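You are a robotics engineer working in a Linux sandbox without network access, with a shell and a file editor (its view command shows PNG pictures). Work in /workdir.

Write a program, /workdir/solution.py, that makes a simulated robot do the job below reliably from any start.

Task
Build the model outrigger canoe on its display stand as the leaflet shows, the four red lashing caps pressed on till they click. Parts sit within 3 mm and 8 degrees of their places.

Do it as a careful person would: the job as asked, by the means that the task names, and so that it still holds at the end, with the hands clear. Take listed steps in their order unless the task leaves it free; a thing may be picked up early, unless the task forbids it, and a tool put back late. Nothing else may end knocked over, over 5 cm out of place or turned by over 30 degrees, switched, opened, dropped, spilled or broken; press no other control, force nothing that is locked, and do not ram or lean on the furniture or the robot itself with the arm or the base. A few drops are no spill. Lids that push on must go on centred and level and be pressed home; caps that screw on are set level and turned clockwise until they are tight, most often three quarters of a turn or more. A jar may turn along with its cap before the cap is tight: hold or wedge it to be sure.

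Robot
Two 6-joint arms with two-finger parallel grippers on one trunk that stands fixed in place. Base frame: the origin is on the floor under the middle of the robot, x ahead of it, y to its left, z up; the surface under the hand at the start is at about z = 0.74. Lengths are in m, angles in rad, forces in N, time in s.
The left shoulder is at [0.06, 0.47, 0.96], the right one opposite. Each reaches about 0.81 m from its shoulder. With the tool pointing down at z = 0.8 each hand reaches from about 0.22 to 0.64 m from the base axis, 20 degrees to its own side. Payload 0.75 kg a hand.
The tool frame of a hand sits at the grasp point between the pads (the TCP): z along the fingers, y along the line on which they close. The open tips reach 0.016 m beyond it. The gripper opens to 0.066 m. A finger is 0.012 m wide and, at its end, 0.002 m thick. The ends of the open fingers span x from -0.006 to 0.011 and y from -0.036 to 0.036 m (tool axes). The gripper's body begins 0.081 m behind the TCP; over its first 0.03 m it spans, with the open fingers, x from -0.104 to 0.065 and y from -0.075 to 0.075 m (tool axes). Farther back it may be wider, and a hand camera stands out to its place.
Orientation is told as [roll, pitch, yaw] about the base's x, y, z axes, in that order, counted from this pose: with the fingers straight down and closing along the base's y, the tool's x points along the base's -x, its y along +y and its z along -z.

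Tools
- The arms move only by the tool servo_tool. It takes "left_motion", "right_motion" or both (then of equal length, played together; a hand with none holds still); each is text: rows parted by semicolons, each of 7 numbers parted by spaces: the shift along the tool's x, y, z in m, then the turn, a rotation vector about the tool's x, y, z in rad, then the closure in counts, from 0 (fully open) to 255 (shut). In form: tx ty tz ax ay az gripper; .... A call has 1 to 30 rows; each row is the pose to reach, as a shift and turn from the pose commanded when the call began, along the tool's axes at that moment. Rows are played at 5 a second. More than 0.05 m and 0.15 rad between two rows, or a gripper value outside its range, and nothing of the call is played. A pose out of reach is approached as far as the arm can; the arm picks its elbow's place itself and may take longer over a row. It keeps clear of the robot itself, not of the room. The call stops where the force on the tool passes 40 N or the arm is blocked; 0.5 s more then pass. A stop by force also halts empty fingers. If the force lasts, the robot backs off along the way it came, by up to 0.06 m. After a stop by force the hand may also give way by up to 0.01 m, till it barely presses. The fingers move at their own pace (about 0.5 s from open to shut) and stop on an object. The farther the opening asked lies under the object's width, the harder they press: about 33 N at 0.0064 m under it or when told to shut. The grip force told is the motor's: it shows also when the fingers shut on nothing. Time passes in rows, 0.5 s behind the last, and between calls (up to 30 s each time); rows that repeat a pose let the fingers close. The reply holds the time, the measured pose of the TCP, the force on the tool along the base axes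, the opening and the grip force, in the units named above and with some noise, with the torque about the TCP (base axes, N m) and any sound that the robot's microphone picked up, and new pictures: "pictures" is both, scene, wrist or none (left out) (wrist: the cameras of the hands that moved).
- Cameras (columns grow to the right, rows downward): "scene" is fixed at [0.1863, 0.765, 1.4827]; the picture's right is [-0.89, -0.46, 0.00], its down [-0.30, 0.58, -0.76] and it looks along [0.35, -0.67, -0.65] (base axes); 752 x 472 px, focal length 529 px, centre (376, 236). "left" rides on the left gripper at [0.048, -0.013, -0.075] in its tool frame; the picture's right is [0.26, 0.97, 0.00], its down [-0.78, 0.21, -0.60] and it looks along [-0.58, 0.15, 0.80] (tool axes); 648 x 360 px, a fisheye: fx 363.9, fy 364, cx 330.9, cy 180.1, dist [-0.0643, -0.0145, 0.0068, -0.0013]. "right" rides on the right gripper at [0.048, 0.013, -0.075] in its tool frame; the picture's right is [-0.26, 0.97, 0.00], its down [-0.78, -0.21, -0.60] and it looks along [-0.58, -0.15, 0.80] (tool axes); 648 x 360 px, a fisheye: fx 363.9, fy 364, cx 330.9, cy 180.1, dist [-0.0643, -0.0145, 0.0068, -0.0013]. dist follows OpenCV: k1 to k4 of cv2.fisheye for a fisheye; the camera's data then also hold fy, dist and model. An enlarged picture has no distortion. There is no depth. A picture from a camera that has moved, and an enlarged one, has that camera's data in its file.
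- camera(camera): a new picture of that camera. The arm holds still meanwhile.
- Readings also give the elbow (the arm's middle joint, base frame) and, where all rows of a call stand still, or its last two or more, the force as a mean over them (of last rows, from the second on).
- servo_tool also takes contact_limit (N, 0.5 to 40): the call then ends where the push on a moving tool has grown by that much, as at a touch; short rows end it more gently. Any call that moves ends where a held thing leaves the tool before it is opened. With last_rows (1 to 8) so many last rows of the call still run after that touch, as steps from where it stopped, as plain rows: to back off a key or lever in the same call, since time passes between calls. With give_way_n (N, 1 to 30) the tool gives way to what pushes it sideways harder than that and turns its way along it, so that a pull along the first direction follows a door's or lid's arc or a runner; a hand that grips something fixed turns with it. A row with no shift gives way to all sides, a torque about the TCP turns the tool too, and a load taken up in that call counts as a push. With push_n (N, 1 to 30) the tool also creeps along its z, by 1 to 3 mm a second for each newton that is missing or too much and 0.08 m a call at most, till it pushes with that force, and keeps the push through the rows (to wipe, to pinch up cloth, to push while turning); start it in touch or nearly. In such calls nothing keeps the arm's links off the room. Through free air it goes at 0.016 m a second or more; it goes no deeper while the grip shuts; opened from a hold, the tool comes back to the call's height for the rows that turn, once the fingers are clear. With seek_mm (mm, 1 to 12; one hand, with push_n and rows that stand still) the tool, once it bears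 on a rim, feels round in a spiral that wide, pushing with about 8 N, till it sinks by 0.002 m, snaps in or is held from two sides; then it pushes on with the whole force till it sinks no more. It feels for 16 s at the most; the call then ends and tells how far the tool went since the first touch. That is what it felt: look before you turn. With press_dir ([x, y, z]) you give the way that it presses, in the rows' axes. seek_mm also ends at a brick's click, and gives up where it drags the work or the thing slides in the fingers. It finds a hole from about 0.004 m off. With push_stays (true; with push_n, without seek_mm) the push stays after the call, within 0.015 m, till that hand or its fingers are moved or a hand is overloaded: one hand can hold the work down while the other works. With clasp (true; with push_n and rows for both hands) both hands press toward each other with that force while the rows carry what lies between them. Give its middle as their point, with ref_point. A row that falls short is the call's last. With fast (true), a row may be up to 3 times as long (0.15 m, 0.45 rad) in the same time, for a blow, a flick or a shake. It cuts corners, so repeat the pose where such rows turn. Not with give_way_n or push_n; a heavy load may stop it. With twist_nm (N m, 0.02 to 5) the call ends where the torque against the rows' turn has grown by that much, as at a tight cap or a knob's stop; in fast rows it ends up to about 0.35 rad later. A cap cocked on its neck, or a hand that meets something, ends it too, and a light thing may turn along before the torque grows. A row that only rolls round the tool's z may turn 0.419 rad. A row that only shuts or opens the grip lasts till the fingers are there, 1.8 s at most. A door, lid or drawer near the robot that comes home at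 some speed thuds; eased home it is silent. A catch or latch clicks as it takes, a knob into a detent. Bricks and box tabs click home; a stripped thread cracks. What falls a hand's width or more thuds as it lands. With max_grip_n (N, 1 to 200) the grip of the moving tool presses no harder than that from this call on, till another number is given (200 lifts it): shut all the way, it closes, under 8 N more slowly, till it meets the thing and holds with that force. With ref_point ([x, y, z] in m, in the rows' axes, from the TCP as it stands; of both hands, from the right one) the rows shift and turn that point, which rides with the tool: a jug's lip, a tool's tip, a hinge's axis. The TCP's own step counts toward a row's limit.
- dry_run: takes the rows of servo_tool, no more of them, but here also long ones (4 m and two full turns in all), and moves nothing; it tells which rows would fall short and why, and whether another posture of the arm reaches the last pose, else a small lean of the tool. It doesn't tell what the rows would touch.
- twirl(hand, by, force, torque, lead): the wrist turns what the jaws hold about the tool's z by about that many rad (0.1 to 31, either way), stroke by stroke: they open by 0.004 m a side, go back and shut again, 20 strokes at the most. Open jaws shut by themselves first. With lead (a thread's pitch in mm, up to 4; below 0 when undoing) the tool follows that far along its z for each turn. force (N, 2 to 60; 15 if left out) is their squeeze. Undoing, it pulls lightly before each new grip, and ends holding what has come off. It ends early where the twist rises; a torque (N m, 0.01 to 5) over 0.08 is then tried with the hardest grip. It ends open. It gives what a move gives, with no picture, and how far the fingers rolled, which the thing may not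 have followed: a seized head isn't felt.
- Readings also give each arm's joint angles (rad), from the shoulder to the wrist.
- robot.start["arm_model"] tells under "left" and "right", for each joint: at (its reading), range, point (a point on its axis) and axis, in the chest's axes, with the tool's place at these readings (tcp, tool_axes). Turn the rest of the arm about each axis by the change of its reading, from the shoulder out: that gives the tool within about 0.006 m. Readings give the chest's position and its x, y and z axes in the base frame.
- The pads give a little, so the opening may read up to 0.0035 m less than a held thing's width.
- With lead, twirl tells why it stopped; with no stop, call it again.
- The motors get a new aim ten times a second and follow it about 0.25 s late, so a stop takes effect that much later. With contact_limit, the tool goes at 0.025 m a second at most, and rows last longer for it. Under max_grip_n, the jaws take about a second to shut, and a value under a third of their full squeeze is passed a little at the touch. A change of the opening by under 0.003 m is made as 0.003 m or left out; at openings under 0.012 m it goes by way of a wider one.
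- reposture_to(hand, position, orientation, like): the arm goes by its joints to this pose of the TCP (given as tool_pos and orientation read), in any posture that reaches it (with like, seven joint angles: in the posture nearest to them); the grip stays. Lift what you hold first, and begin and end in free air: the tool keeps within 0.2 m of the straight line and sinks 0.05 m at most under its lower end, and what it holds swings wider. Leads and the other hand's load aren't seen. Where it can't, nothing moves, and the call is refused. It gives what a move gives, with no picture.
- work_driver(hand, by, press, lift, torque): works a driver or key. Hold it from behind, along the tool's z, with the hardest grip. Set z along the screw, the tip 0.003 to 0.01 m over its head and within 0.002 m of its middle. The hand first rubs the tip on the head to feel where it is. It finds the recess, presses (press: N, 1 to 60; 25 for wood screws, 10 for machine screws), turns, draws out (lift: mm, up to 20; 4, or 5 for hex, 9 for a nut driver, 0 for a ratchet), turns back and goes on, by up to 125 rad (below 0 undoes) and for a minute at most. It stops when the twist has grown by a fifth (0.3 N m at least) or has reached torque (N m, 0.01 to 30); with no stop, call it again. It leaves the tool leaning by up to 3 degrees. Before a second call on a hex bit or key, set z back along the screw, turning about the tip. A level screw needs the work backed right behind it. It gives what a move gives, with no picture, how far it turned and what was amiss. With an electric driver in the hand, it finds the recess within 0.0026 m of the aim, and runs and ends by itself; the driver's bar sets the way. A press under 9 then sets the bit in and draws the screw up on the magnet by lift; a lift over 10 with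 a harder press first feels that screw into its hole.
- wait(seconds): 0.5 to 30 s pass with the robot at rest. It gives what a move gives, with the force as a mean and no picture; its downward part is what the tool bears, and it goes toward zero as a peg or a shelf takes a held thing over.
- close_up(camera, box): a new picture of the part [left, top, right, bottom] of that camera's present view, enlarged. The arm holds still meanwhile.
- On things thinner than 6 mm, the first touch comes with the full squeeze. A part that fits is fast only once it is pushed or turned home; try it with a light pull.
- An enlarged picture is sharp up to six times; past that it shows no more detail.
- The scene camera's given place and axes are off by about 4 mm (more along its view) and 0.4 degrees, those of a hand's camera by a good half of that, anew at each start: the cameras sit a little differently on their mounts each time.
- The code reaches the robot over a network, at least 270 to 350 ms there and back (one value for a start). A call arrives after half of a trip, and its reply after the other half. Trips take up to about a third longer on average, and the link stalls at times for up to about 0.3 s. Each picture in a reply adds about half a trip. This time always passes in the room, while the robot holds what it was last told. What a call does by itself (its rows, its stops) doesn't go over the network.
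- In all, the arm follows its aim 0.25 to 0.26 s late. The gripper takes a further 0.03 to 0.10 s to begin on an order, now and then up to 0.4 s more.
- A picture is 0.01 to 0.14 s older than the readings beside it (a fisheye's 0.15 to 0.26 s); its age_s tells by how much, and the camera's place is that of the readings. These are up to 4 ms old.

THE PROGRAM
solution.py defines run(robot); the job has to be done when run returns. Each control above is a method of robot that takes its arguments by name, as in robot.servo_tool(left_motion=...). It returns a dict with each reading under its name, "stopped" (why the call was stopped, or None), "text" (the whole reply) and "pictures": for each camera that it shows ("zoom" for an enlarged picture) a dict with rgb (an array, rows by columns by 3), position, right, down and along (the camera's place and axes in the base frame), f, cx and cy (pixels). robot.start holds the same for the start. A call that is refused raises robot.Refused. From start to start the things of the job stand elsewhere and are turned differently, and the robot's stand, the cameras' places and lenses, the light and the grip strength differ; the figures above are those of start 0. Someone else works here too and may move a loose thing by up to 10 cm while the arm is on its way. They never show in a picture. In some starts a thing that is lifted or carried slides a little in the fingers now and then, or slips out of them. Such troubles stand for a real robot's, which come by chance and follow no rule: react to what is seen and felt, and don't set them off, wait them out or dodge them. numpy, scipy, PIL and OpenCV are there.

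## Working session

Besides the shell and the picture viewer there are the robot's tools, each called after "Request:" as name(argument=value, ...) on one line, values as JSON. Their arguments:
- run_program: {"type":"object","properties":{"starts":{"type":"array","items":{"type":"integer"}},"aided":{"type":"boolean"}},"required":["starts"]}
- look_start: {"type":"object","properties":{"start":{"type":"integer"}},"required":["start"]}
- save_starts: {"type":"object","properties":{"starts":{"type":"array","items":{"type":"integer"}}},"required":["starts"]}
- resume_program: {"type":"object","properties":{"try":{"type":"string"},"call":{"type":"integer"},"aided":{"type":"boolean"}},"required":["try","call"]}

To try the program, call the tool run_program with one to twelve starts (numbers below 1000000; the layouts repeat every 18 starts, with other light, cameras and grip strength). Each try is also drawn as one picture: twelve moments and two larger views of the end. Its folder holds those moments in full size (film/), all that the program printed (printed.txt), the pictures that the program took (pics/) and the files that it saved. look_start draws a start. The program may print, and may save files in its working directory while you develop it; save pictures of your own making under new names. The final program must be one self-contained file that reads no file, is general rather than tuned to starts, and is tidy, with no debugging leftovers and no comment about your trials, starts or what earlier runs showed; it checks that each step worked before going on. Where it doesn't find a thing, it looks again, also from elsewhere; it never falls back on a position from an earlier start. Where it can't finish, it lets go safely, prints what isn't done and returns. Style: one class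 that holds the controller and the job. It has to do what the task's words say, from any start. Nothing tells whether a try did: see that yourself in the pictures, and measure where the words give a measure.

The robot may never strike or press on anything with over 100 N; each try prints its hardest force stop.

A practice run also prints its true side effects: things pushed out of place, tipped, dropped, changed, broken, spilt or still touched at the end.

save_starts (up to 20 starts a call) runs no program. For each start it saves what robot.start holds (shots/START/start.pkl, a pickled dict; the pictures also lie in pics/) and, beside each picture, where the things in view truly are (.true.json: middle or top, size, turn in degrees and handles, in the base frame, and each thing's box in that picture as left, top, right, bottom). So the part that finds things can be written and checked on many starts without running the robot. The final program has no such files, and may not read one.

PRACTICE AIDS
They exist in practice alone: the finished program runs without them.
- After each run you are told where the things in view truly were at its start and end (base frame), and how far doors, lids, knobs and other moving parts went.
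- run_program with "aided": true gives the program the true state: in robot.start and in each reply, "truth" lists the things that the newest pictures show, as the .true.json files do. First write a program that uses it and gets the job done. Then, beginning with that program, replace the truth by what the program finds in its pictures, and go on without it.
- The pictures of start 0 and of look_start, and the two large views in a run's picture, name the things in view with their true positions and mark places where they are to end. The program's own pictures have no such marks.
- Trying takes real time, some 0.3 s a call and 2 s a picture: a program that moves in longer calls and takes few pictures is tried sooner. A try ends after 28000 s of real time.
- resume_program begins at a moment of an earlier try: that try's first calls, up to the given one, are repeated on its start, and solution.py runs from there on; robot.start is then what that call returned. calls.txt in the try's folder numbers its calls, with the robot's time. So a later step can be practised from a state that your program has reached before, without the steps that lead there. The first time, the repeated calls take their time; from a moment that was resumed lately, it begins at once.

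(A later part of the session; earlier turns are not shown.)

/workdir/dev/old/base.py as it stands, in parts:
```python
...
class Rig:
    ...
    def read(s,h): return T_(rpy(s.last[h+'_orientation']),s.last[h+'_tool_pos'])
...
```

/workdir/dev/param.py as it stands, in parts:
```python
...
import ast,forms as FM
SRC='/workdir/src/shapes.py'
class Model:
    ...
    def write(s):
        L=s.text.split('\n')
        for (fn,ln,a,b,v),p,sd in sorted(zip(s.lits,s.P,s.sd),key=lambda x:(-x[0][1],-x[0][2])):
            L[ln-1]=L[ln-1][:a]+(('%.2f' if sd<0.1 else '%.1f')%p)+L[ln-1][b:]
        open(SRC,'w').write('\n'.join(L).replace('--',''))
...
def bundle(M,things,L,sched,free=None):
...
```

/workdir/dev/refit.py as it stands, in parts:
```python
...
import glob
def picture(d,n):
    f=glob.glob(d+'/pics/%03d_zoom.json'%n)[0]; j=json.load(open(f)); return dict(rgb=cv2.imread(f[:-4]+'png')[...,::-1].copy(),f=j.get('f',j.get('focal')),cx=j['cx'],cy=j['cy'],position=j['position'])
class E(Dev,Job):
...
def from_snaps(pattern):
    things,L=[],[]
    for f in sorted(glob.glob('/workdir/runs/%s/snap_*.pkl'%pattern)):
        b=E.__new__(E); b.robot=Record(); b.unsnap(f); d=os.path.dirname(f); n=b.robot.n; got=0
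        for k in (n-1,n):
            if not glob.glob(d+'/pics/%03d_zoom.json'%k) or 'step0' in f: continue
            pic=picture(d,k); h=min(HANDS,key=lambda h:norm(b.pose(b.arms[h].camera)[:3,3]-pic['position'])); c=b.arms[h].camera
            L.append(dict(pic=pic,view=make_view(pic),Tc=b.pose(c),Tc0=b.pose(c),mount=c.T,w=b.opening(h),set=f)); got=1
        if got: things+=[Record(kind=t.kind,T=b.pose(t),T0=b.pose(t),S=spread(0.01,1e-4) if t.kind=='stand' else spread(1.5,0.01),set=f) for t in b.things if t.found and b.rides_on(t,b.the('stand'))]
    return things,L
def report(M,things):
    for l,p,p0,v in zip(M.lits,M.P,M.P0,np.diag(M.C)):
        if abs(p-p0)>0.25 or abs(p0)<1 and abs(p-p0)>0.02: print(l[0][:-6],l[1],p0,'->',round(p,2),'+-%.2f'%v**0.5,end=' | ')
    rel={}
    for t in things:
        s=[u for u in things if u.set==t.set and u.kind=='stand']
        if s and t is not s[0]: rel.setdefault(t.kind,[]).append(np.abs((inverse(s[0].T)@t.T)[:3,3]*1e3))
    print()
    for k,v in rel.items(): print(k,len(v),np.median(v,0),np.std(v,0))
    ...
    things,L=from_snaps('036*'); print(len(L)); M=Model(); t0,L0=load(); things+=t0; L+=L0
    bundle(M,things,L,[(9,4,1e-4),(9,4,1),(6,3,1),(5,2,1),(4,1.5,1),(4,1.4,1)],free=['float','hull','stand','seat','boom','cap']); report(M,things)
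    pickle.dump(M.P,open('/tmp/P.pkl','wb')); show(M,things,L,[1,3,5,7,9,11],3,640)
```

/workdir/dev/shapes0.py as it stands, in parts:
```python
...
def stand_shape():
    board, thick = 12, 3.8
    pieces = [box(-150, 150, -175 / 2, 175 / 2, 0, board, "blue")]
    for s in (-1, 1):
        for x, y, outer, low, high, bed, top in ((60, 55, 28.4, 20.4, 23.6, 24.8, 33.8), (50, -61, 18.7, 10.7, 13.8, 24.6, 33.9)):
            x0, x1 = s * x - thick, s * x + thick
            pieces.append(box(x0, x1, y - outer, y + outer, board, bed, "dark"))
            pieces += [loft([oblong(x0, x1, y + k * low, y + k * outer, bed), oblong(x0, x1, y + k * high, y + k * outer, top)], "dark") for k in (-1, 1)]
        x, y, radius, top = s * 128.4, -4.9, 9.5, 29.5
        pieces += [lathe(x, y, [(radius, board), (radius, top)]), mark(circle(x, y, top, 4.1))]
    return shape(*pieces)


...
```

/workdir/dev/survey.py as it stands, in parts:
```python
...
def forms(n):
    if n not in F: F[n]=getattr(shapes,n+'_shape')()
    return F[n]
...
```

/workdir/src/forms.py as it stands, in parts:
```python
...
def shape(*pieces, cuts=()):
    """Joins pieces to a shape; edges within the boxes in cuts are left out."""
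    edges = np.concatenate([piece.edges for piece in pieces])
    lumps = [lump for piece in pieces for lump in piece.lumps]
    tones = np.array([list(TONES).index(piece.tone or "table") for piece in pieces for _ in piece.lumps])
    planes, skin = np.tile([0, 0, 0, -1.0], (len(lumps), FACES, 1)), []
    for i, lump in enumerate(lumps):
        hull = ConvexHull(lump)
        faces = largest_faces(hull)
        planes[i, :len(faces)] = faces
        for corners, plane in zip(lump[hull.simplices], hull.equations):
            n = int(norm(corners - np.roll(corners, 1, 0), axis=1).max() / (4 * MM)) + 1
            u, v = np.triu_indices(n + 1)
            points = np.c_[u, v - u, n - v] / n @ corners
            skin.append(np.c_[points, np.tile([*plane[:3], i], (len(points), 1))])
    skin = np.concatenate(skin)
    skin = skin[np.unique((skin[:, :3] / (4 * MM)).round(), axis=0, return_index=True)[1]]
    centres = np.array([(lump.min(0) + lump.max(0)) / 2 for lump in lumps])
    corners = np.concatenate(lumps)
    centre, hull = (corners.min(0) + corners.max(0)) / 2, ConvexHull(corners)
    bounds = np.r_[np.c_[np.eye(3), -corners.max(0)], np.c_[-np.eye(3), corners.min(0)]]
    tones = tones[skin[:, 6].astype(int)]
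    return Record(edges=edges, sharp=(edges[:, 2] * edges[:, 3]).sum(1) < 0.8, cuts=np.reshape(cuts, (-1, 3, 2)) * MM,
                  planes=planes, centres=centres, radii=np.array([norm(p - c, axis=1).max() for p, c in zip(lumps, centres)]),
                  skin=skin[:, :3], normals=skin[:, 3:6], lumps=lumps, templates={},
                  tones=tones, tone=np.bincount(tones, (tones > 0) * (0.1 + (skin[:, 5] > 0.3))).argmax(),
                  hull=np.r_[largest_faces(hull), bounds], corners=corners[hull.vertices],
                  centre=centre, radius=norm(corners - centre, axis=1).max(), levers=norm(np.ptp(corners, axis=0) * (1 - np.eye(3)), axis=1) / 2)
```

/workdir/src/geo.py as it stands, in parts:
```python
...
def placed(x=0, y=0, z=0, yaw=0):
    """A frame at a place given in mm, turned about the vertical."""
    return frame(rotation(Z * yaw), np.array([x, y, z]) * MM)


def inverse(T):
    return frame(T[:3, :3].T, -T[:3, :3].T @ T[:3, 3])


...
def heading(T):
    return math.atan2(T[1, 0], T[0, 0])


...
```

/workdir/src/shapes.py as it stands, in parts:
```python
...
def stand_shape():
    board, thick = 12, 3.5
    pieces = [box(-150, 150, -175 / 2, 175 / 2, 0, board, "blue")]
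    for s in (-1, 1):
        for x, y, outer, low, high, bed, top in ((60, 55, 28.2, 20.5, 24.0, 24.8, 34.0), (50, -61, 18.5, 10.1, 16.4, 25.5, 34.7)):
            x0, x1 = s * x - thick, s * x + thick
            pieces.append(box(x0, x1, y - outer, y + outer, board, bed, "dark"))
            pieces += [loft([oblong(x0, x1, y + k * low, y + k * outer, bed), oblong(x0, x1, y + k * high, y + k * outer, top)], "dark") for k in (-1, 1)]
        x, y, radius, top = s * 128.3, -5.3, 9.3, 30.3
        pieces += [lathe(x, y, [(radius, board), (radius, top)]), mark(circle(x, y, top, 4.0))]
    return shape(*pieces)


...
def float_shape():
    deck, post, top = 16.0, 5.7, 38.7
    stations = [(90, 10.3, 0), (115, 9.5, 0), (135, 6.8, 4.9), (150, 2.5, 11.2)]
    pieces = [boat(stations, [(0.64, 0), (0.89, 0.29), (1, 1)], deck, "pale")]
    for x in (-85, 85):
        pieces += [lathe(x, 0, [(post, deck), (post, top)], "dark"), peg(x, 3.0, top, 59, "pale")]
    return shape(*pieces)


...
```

View /workdir/v/a.png

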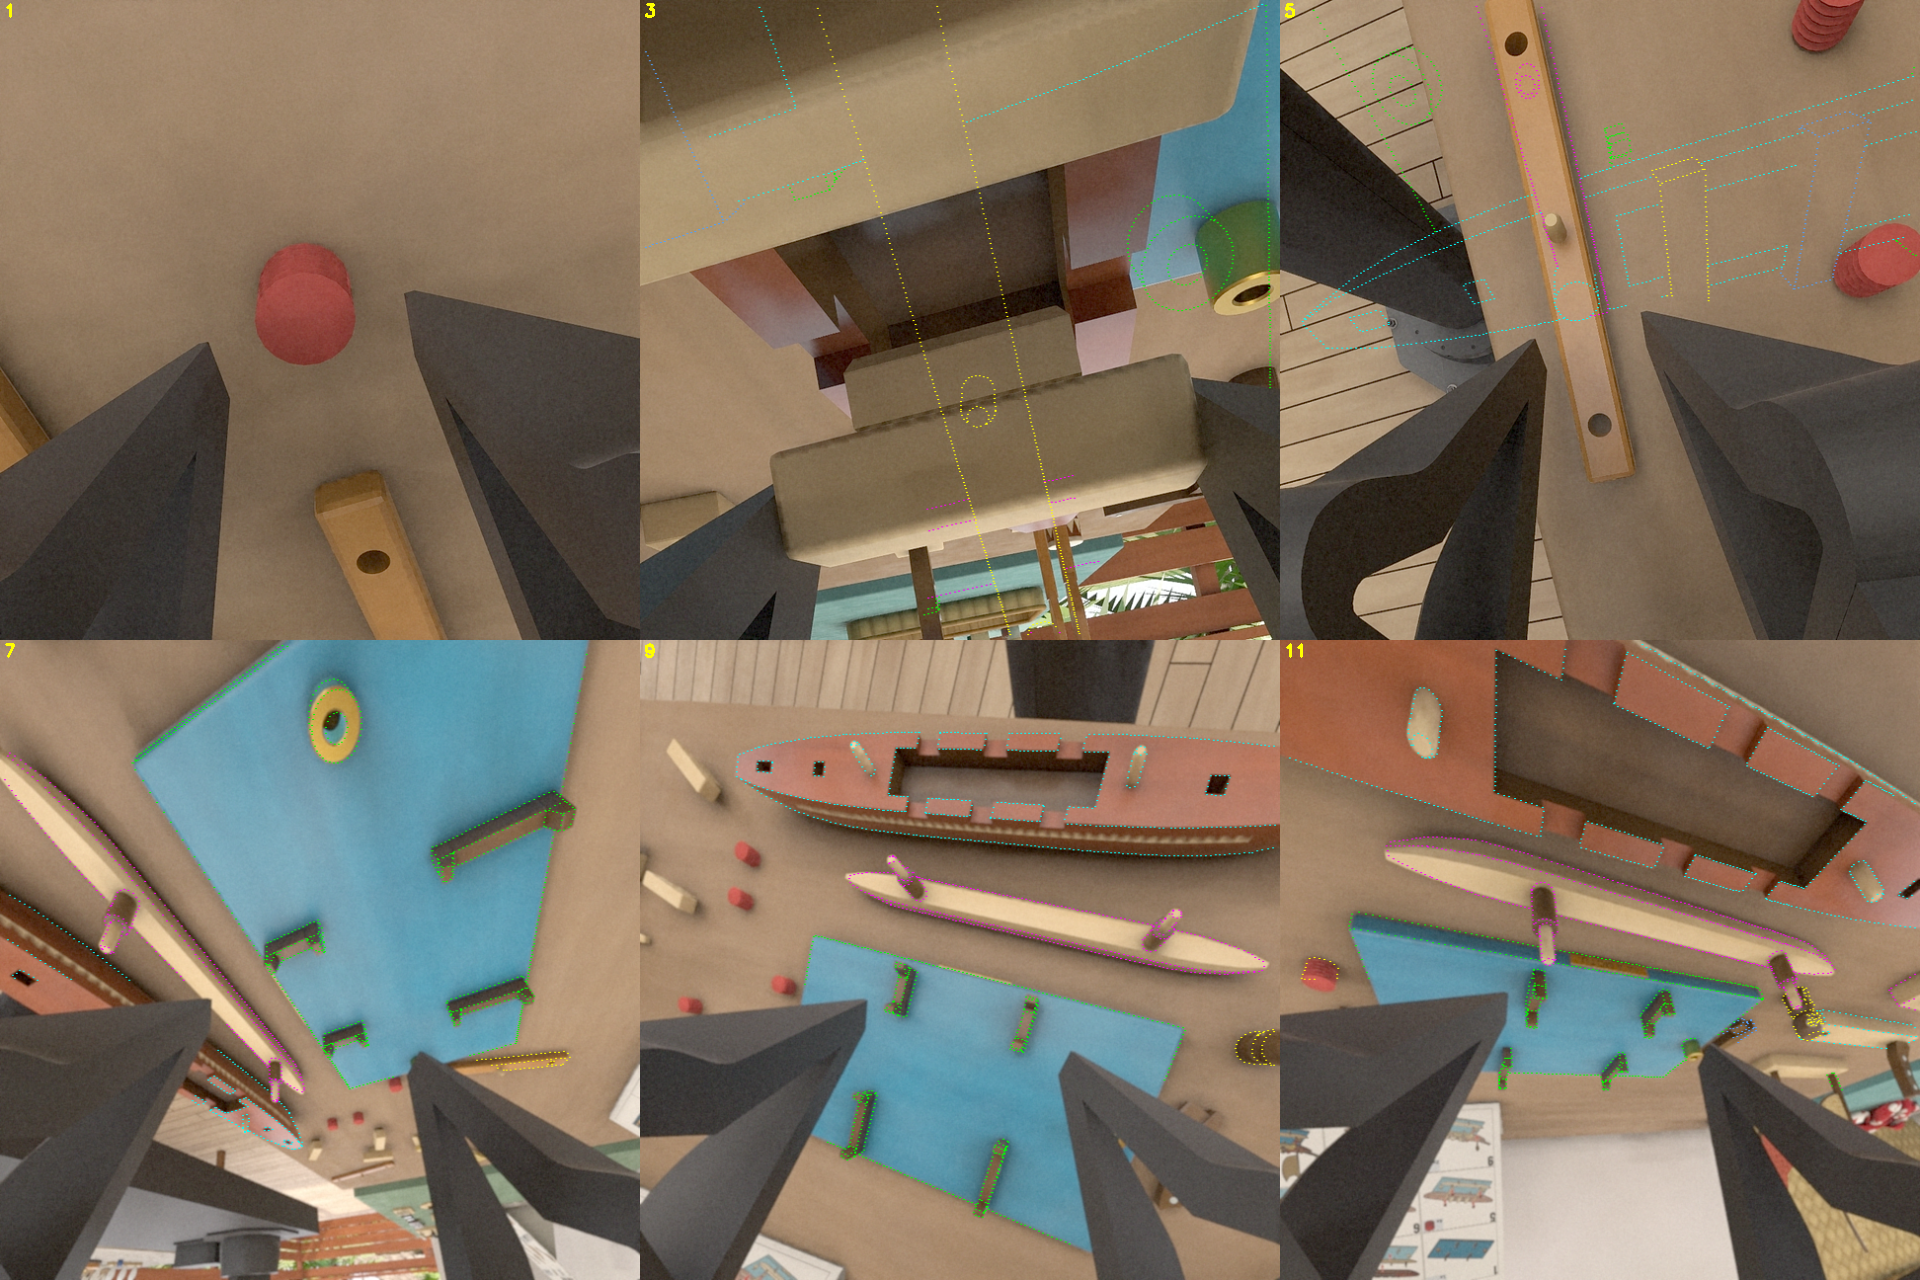

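```bash
cd /workdir/dev; export OMP_NUM_THREADS=1 OPENBLAS_NUM_THREADS=1; python - <<'EOF'
p='refit.py'; s=open(p).read()
s=s.replace("""    f=glob.glob(d+'/pics/%03d_zoom.json'%n)[0]; j""","""    f=zooms(d)[n]; j""")
s=s.replace("def picture(d,n):","""import functools
@functools.cache
def zooms(d):
    ns=[int(l.split()[0]) for l in open(d+'/calls.txt') if 'close_up' in l]; fs=sorted(glob.glob(d+'/pics/*_zoom.json'),key=lambda f:int(os.path.basename(f).split('_')[0]))
    return dict(zip(ns[::-1],fs[::-1]))
def picture(d,n):""")
s=s.replace("not glob.glob(d+'/pics/%03d_zoom.json'%k)","k not in zooms(d)")
s=s.replace("        if s and t is not s[0]:","        if s and t is not s[0] and isinstance(t.set,str) and '/' in t.set:")
open(p,'w').write(s)
EOF
time python refit.py
```

```text
21
9 4 score 0.682 min 0.46
9 4 score 0.693 min 0.46
6 3 score 0.725 min 0.48
5 2 score 0.744 min 0.50
4 1.5 score 0.741 min 0.48
4 1.4 score 0.738 min 0.49
stand 5 3.5 -> 3.77 +-0.03 | stand 8 24.0 -> 23.59 +-0.15 | stand 8 10.1 -> 8.98 +-0.29 | stand 8 16.4 -> 18.27 +-0.13 | stand 8 34.7 -> 34.98 +-0.12 | hull 19 1.1 -> 0.53 +-0.18 | hull 20 0.29 -> 0.25 +-0.01 | float 30 16.0 -> 14.46 +-0.06 | float 31 9.5 -> 9.87 +-0.06 | float 32 0.64 -> 0.66 +-0.01 | float 32 0.89 -> 0.91 +-0.01 | float 32 0.29 -> 0.22 +-0.01 | 
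float 11 [ 0.587 61.669 22.44 ] [0.406 0.683 1.451]
hull 8 [ 0.264 56.628 20.957] [0.193 1.443 0.31 ]
seat 15 [46.448 57.674 47.407] [21.95   0.881  0.434]
boom 5 [84.718  2.739 61.67 ] [0.327 0.453 0.295]
cap 1 [84.768 56.162 69.967] [0. 0. 0.]
real	0m22.171s
user	0m21.447s
sys	0m0.495s
```

View /workdir/v/a.png

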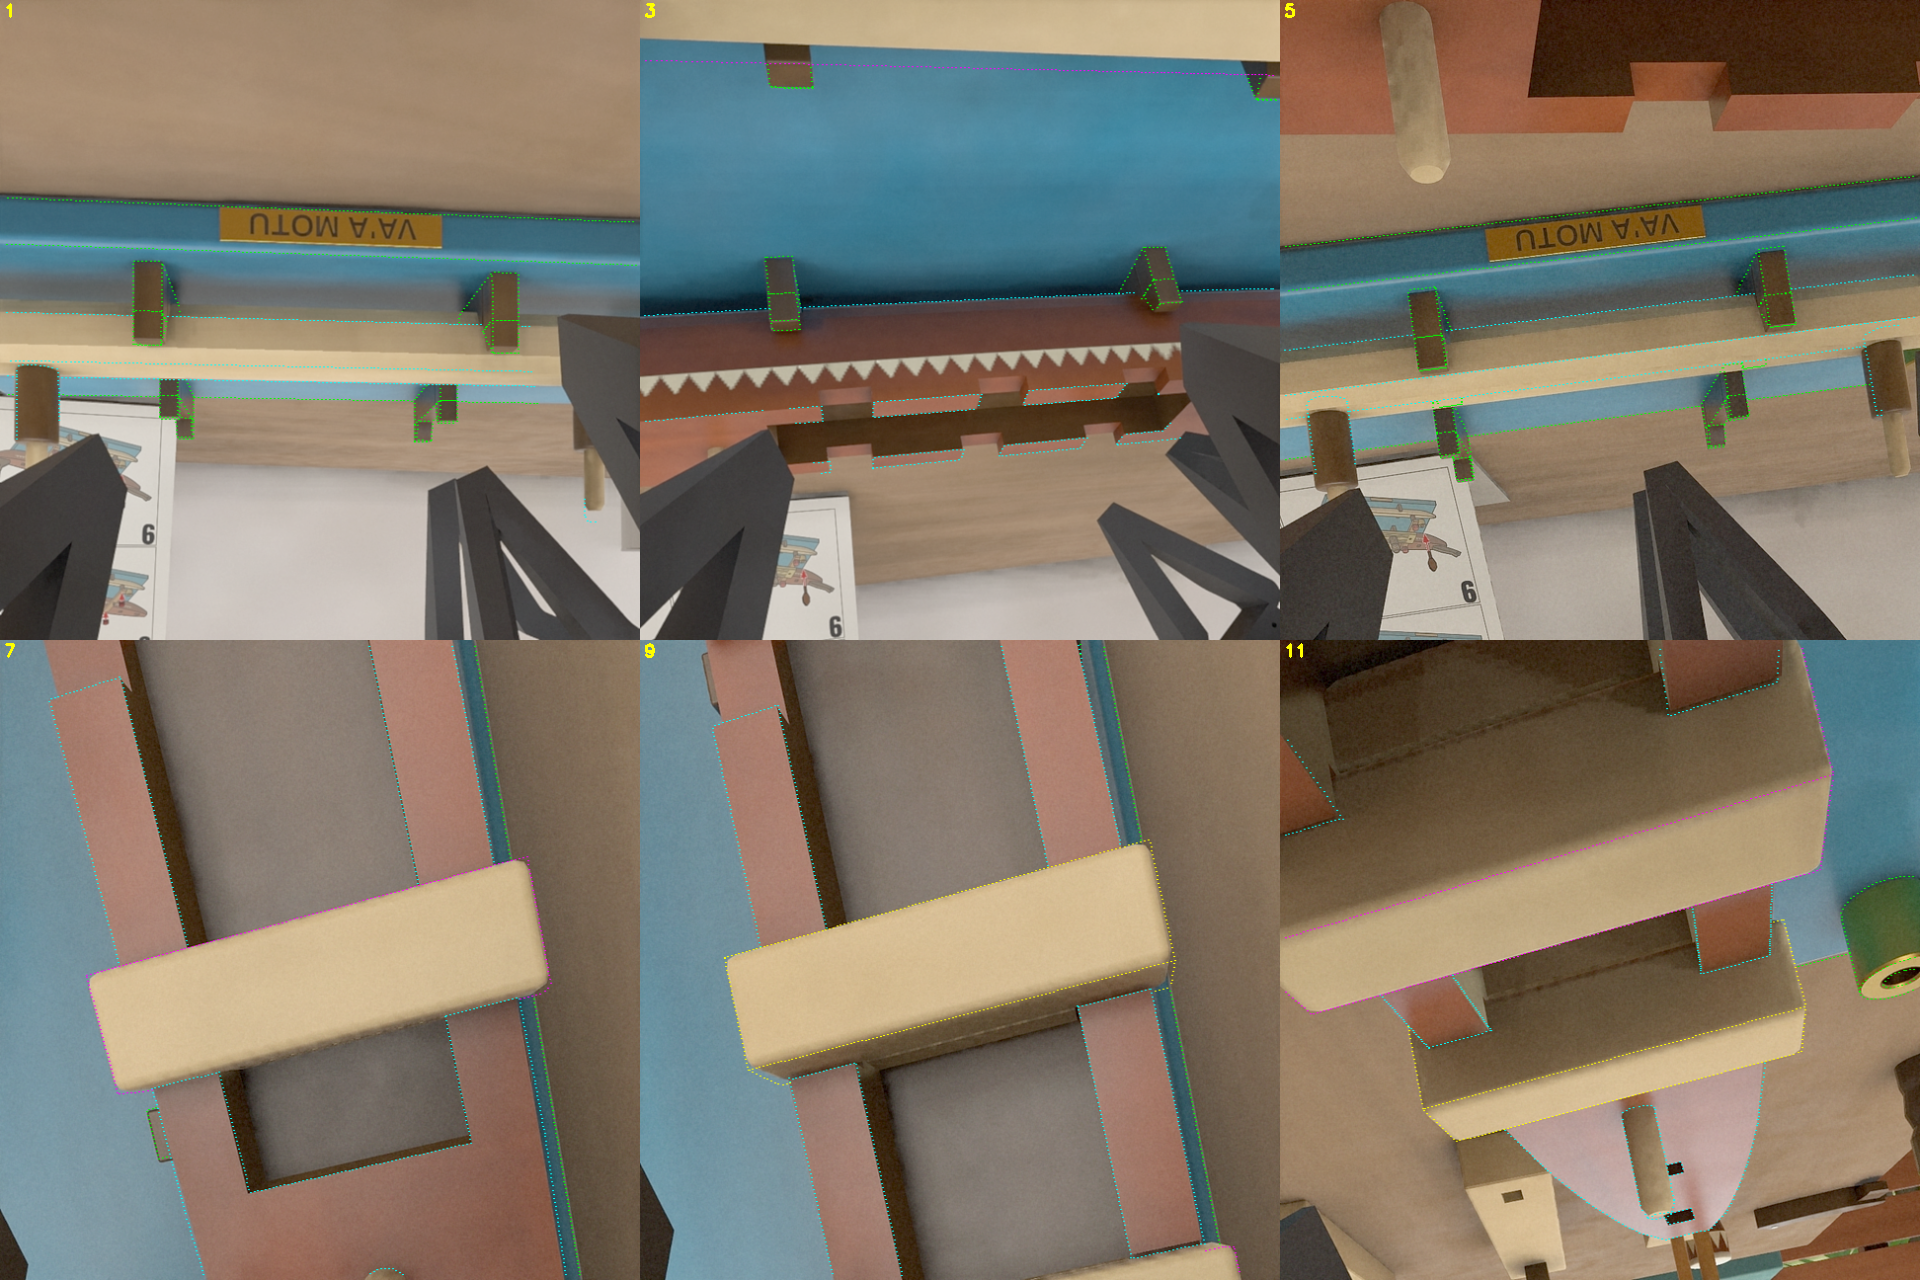

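```bash
cd /workdir/dev; export OMP_NUM_THREADS=1 OPENBLAS_NUM_THREADS=1; python - <<'EOF'
p='/workdir/src/shapes.py'; s=open(p).read()
s=s.replace("deck, post, top = 16.0, 5.7, 38.7","deck, post, top = 14.5, 5.7, 38.7").replace("[(0.64, 0), (0.89, 0.29), (1, 1)], deck, \"pale\"","[(0.66, 0), (0.91, 0.22), (1, 1)], deck, \"pale\"")
s=s.replace("(90, 10.3, 0), (115, 9.5, 0)","(90, 10.5, 0), (115, 9.9, 0)").replace("board, thick = 12, 3.5","board, thick = 12, 3.8").replace("(50, -61, 18.5, 10.1, 16.4, 25.5, 34.7)","(50, -61, 18.5, 10.1, 17.4, 24.8, 34.9)").replace("(60, 55, 28.2, 20.5, 24.0,","(60, 55.0, 28.2, 20.5, 23.6,").replace("(50, -61, ","(50, -61.0, ")
open(p,'w').write(s)
p='/workdir/src/forms.py'; s=open(p).read(); s=s.replace(".sum(1) < 0.8, cuts",".sum(1) < 0.85, cuts"); open(p,'w').write(s)
p='refit.py'; s=open(p).read()
s=s.replace("    bundle(M,things,L,","""    for t in things:
        if t.kind=='float' and '/' in str(t.set):
            W=[u for u in things if u.set==t.set and u.kind=='stand'][0].T; d=inverse(W)@t.T; t.T=t.T0=W@placed(d[0,3]*1e3,-61,21.2,heading(d))
    bundle(M,things,L,""").replace("[1,3,5,7,9,11],3,640","[1,3,5,15,17,19],3,640")
open(p,'w').write(s)
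EOF
time python refit.py
```

```text
21
9 4 score 0.685 min 0.46
9 4 score 0.696 min 0.46
6 3 score 0.729 min 0.48
5 2 score 0.747 min 0.49
4 1.5 score 0.744 min 0.48
4 1.4 score 0.741 min 0.47
stand 8 61.0 -> 61.83 +-0.07 | stand 8 10.1 -> 9.3 +-0.27 | stand 8 17.4 -> 18.42 +-0.11 | stand 8 24.8 -> 25.8 +-0.15 | stand 8 34.9 -> 35.39 +-0.12 | hull 19 1.1 -> 0.56 +-0.18 | hull 20 0.89 -> 0.87 +-0.00 | hull 20 0.29 -> 0.25 +-0.01 | float 31 11.2 -> 11.46 +-0.18 | float 32 0.66 -> 0.73 +-0.01 | 
float 11 [ 0.733 61.    21.2  ] [0.582 0.319 0.671]
hull 8 [ 0.223 56.316 21.007] [0.215 1.412 0.337]
seat 15 [46.414 57.604 47.425] [21.921  0.93   0.45 ]
boom 5 [84.75   2.739 61.67 ] [0.325 0.32  0.282]
cap 1 [84.812 56.19  70.04 ] [0. 0. 0.]
real	0m22.460s
user	0m21.534s
sys	0m0.536s
```

View /workdir/v/a.png

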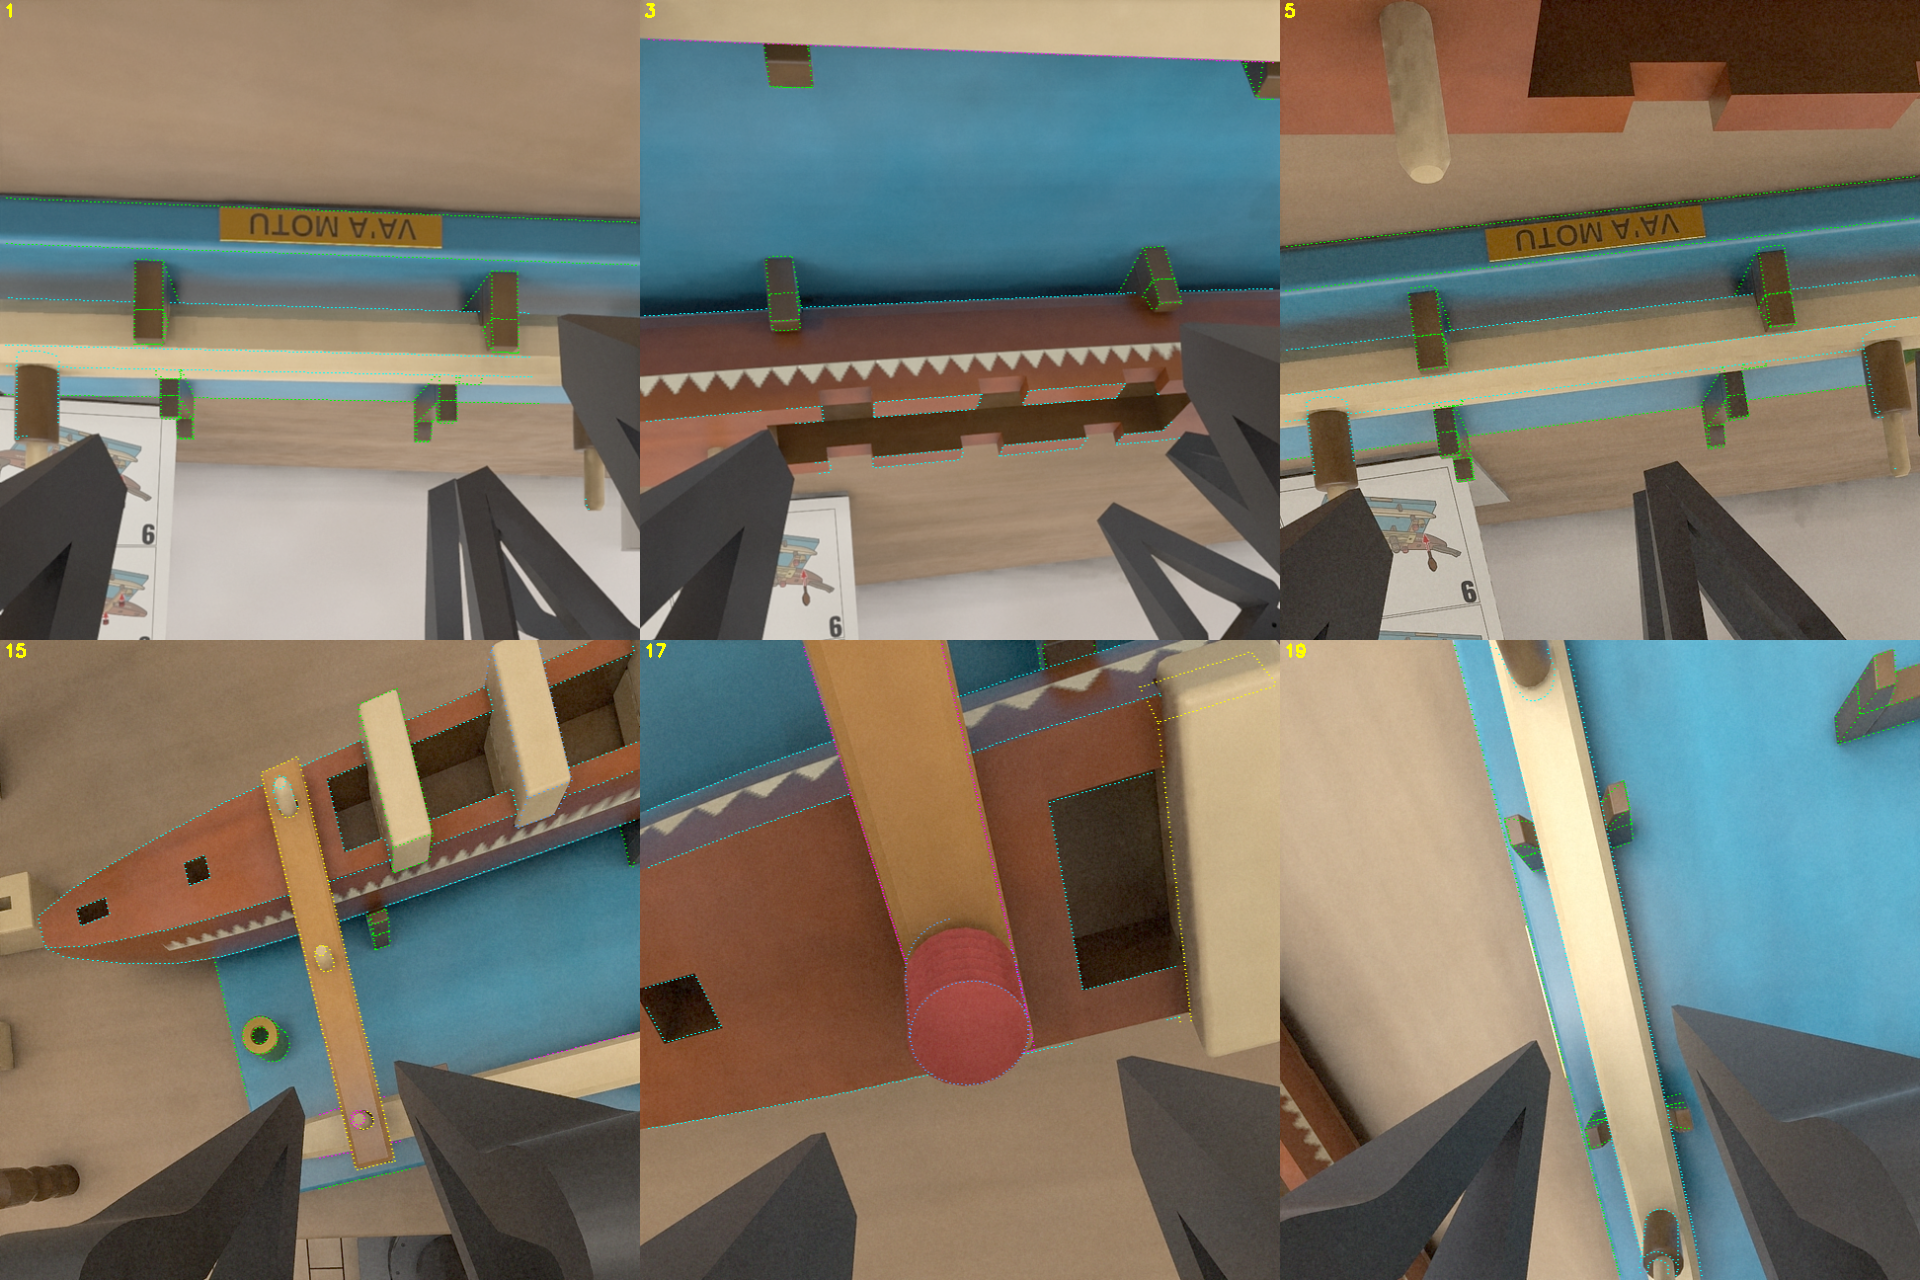

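```bash
cd /workdir/dev; export OMP_NUM_THREADS=1 OPENBLAS_NUM_THREADS=1; python - <<'EOF'
p='/workdir/src/shapes.py'; s=open(p).read()
s=s.replace("deck, post, top = 14.5, 5.7, 38.7","deck, post, top = 17.0, 5.7, 38.7").replace("[(0.66, 0), (0.91, 0.22), (1, 1)]","[(0.66, 0), (0.91, 0.19), (1, 0.79), (0.66, 1)]")
open(p,'w').write(s)
EOF
python refit.py | tail -7; python - <<'EOF'
from refit import *
ims=[]
for d,n,box in (('036_start4',138,(0,200,648,560)),('036_start0',95,(0,200,648,560))):
    p=picture('/workdir/runs/'+d,n); ims.append(cv2.resize(p['rgb'][box[1]:box[3]],None,fx=1.48,fy=1.48,interpolation=cv2.INTER_CUBIC))
a=cv2.imread('/workdir/v/a.png')[100:640,:,::-1]; b=np.hstack(ims); b=np.pad(b,((0,0),(0,a.shape[1]-b.shape[1]),(0,0)))
cv2.imwrite('/workdir/v/a.png',np.vstack([a,b])[...,::-1])
EOF
```

```text
4 1.4 score 0.751 min 0.48
stand 8 61.0 -> 61.8 +-0.07 | stand 8 10.1 -> 9.22 +-0.28 | stand 8 17.4 -> 18.44 +-0.11 | stand 8 24.8 -> 25.81 +-0.15 | stand 8 34.9 -> 35.3 +-0.13 | hull 19 1.1 -> 0.68 +-0.19 | hull 20 0.29 -> 0.26 +-0.01 | float 30 17.0 -> 17.78 +-0.06 | float 30 38.7 -> 39.05 +-0.12 | float 31 9.9 -> 9.5 +-0.06 | float 31 4.9 -> 5.37 +-0.16 | float 31 11.2 -> 11.5 +-0.17 | float 32 0.66 -> 0.76 +-0.01 | float 32 0.91 -> 0.96 +-0.01 | float 32 0.79 -> 0.74 +-0.00 | float 32 0.66 -> 0.71 +-0.00 | 
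float 11 [ 0.187 61.    21.2  ] [0.471 0.502 0.858]
hull 8 [ 0.217 56.294 21.018] [0.214 1.385 0.254]
seat 15 [46.449 57.722 47.438] [21.901  0.915  0.457]
boom 5 [84.705  2.739 61.67 ] [0.356 0.307 0.272]
cap 1 [84.769 56.198 70.059] [0. 0. 0.]
```

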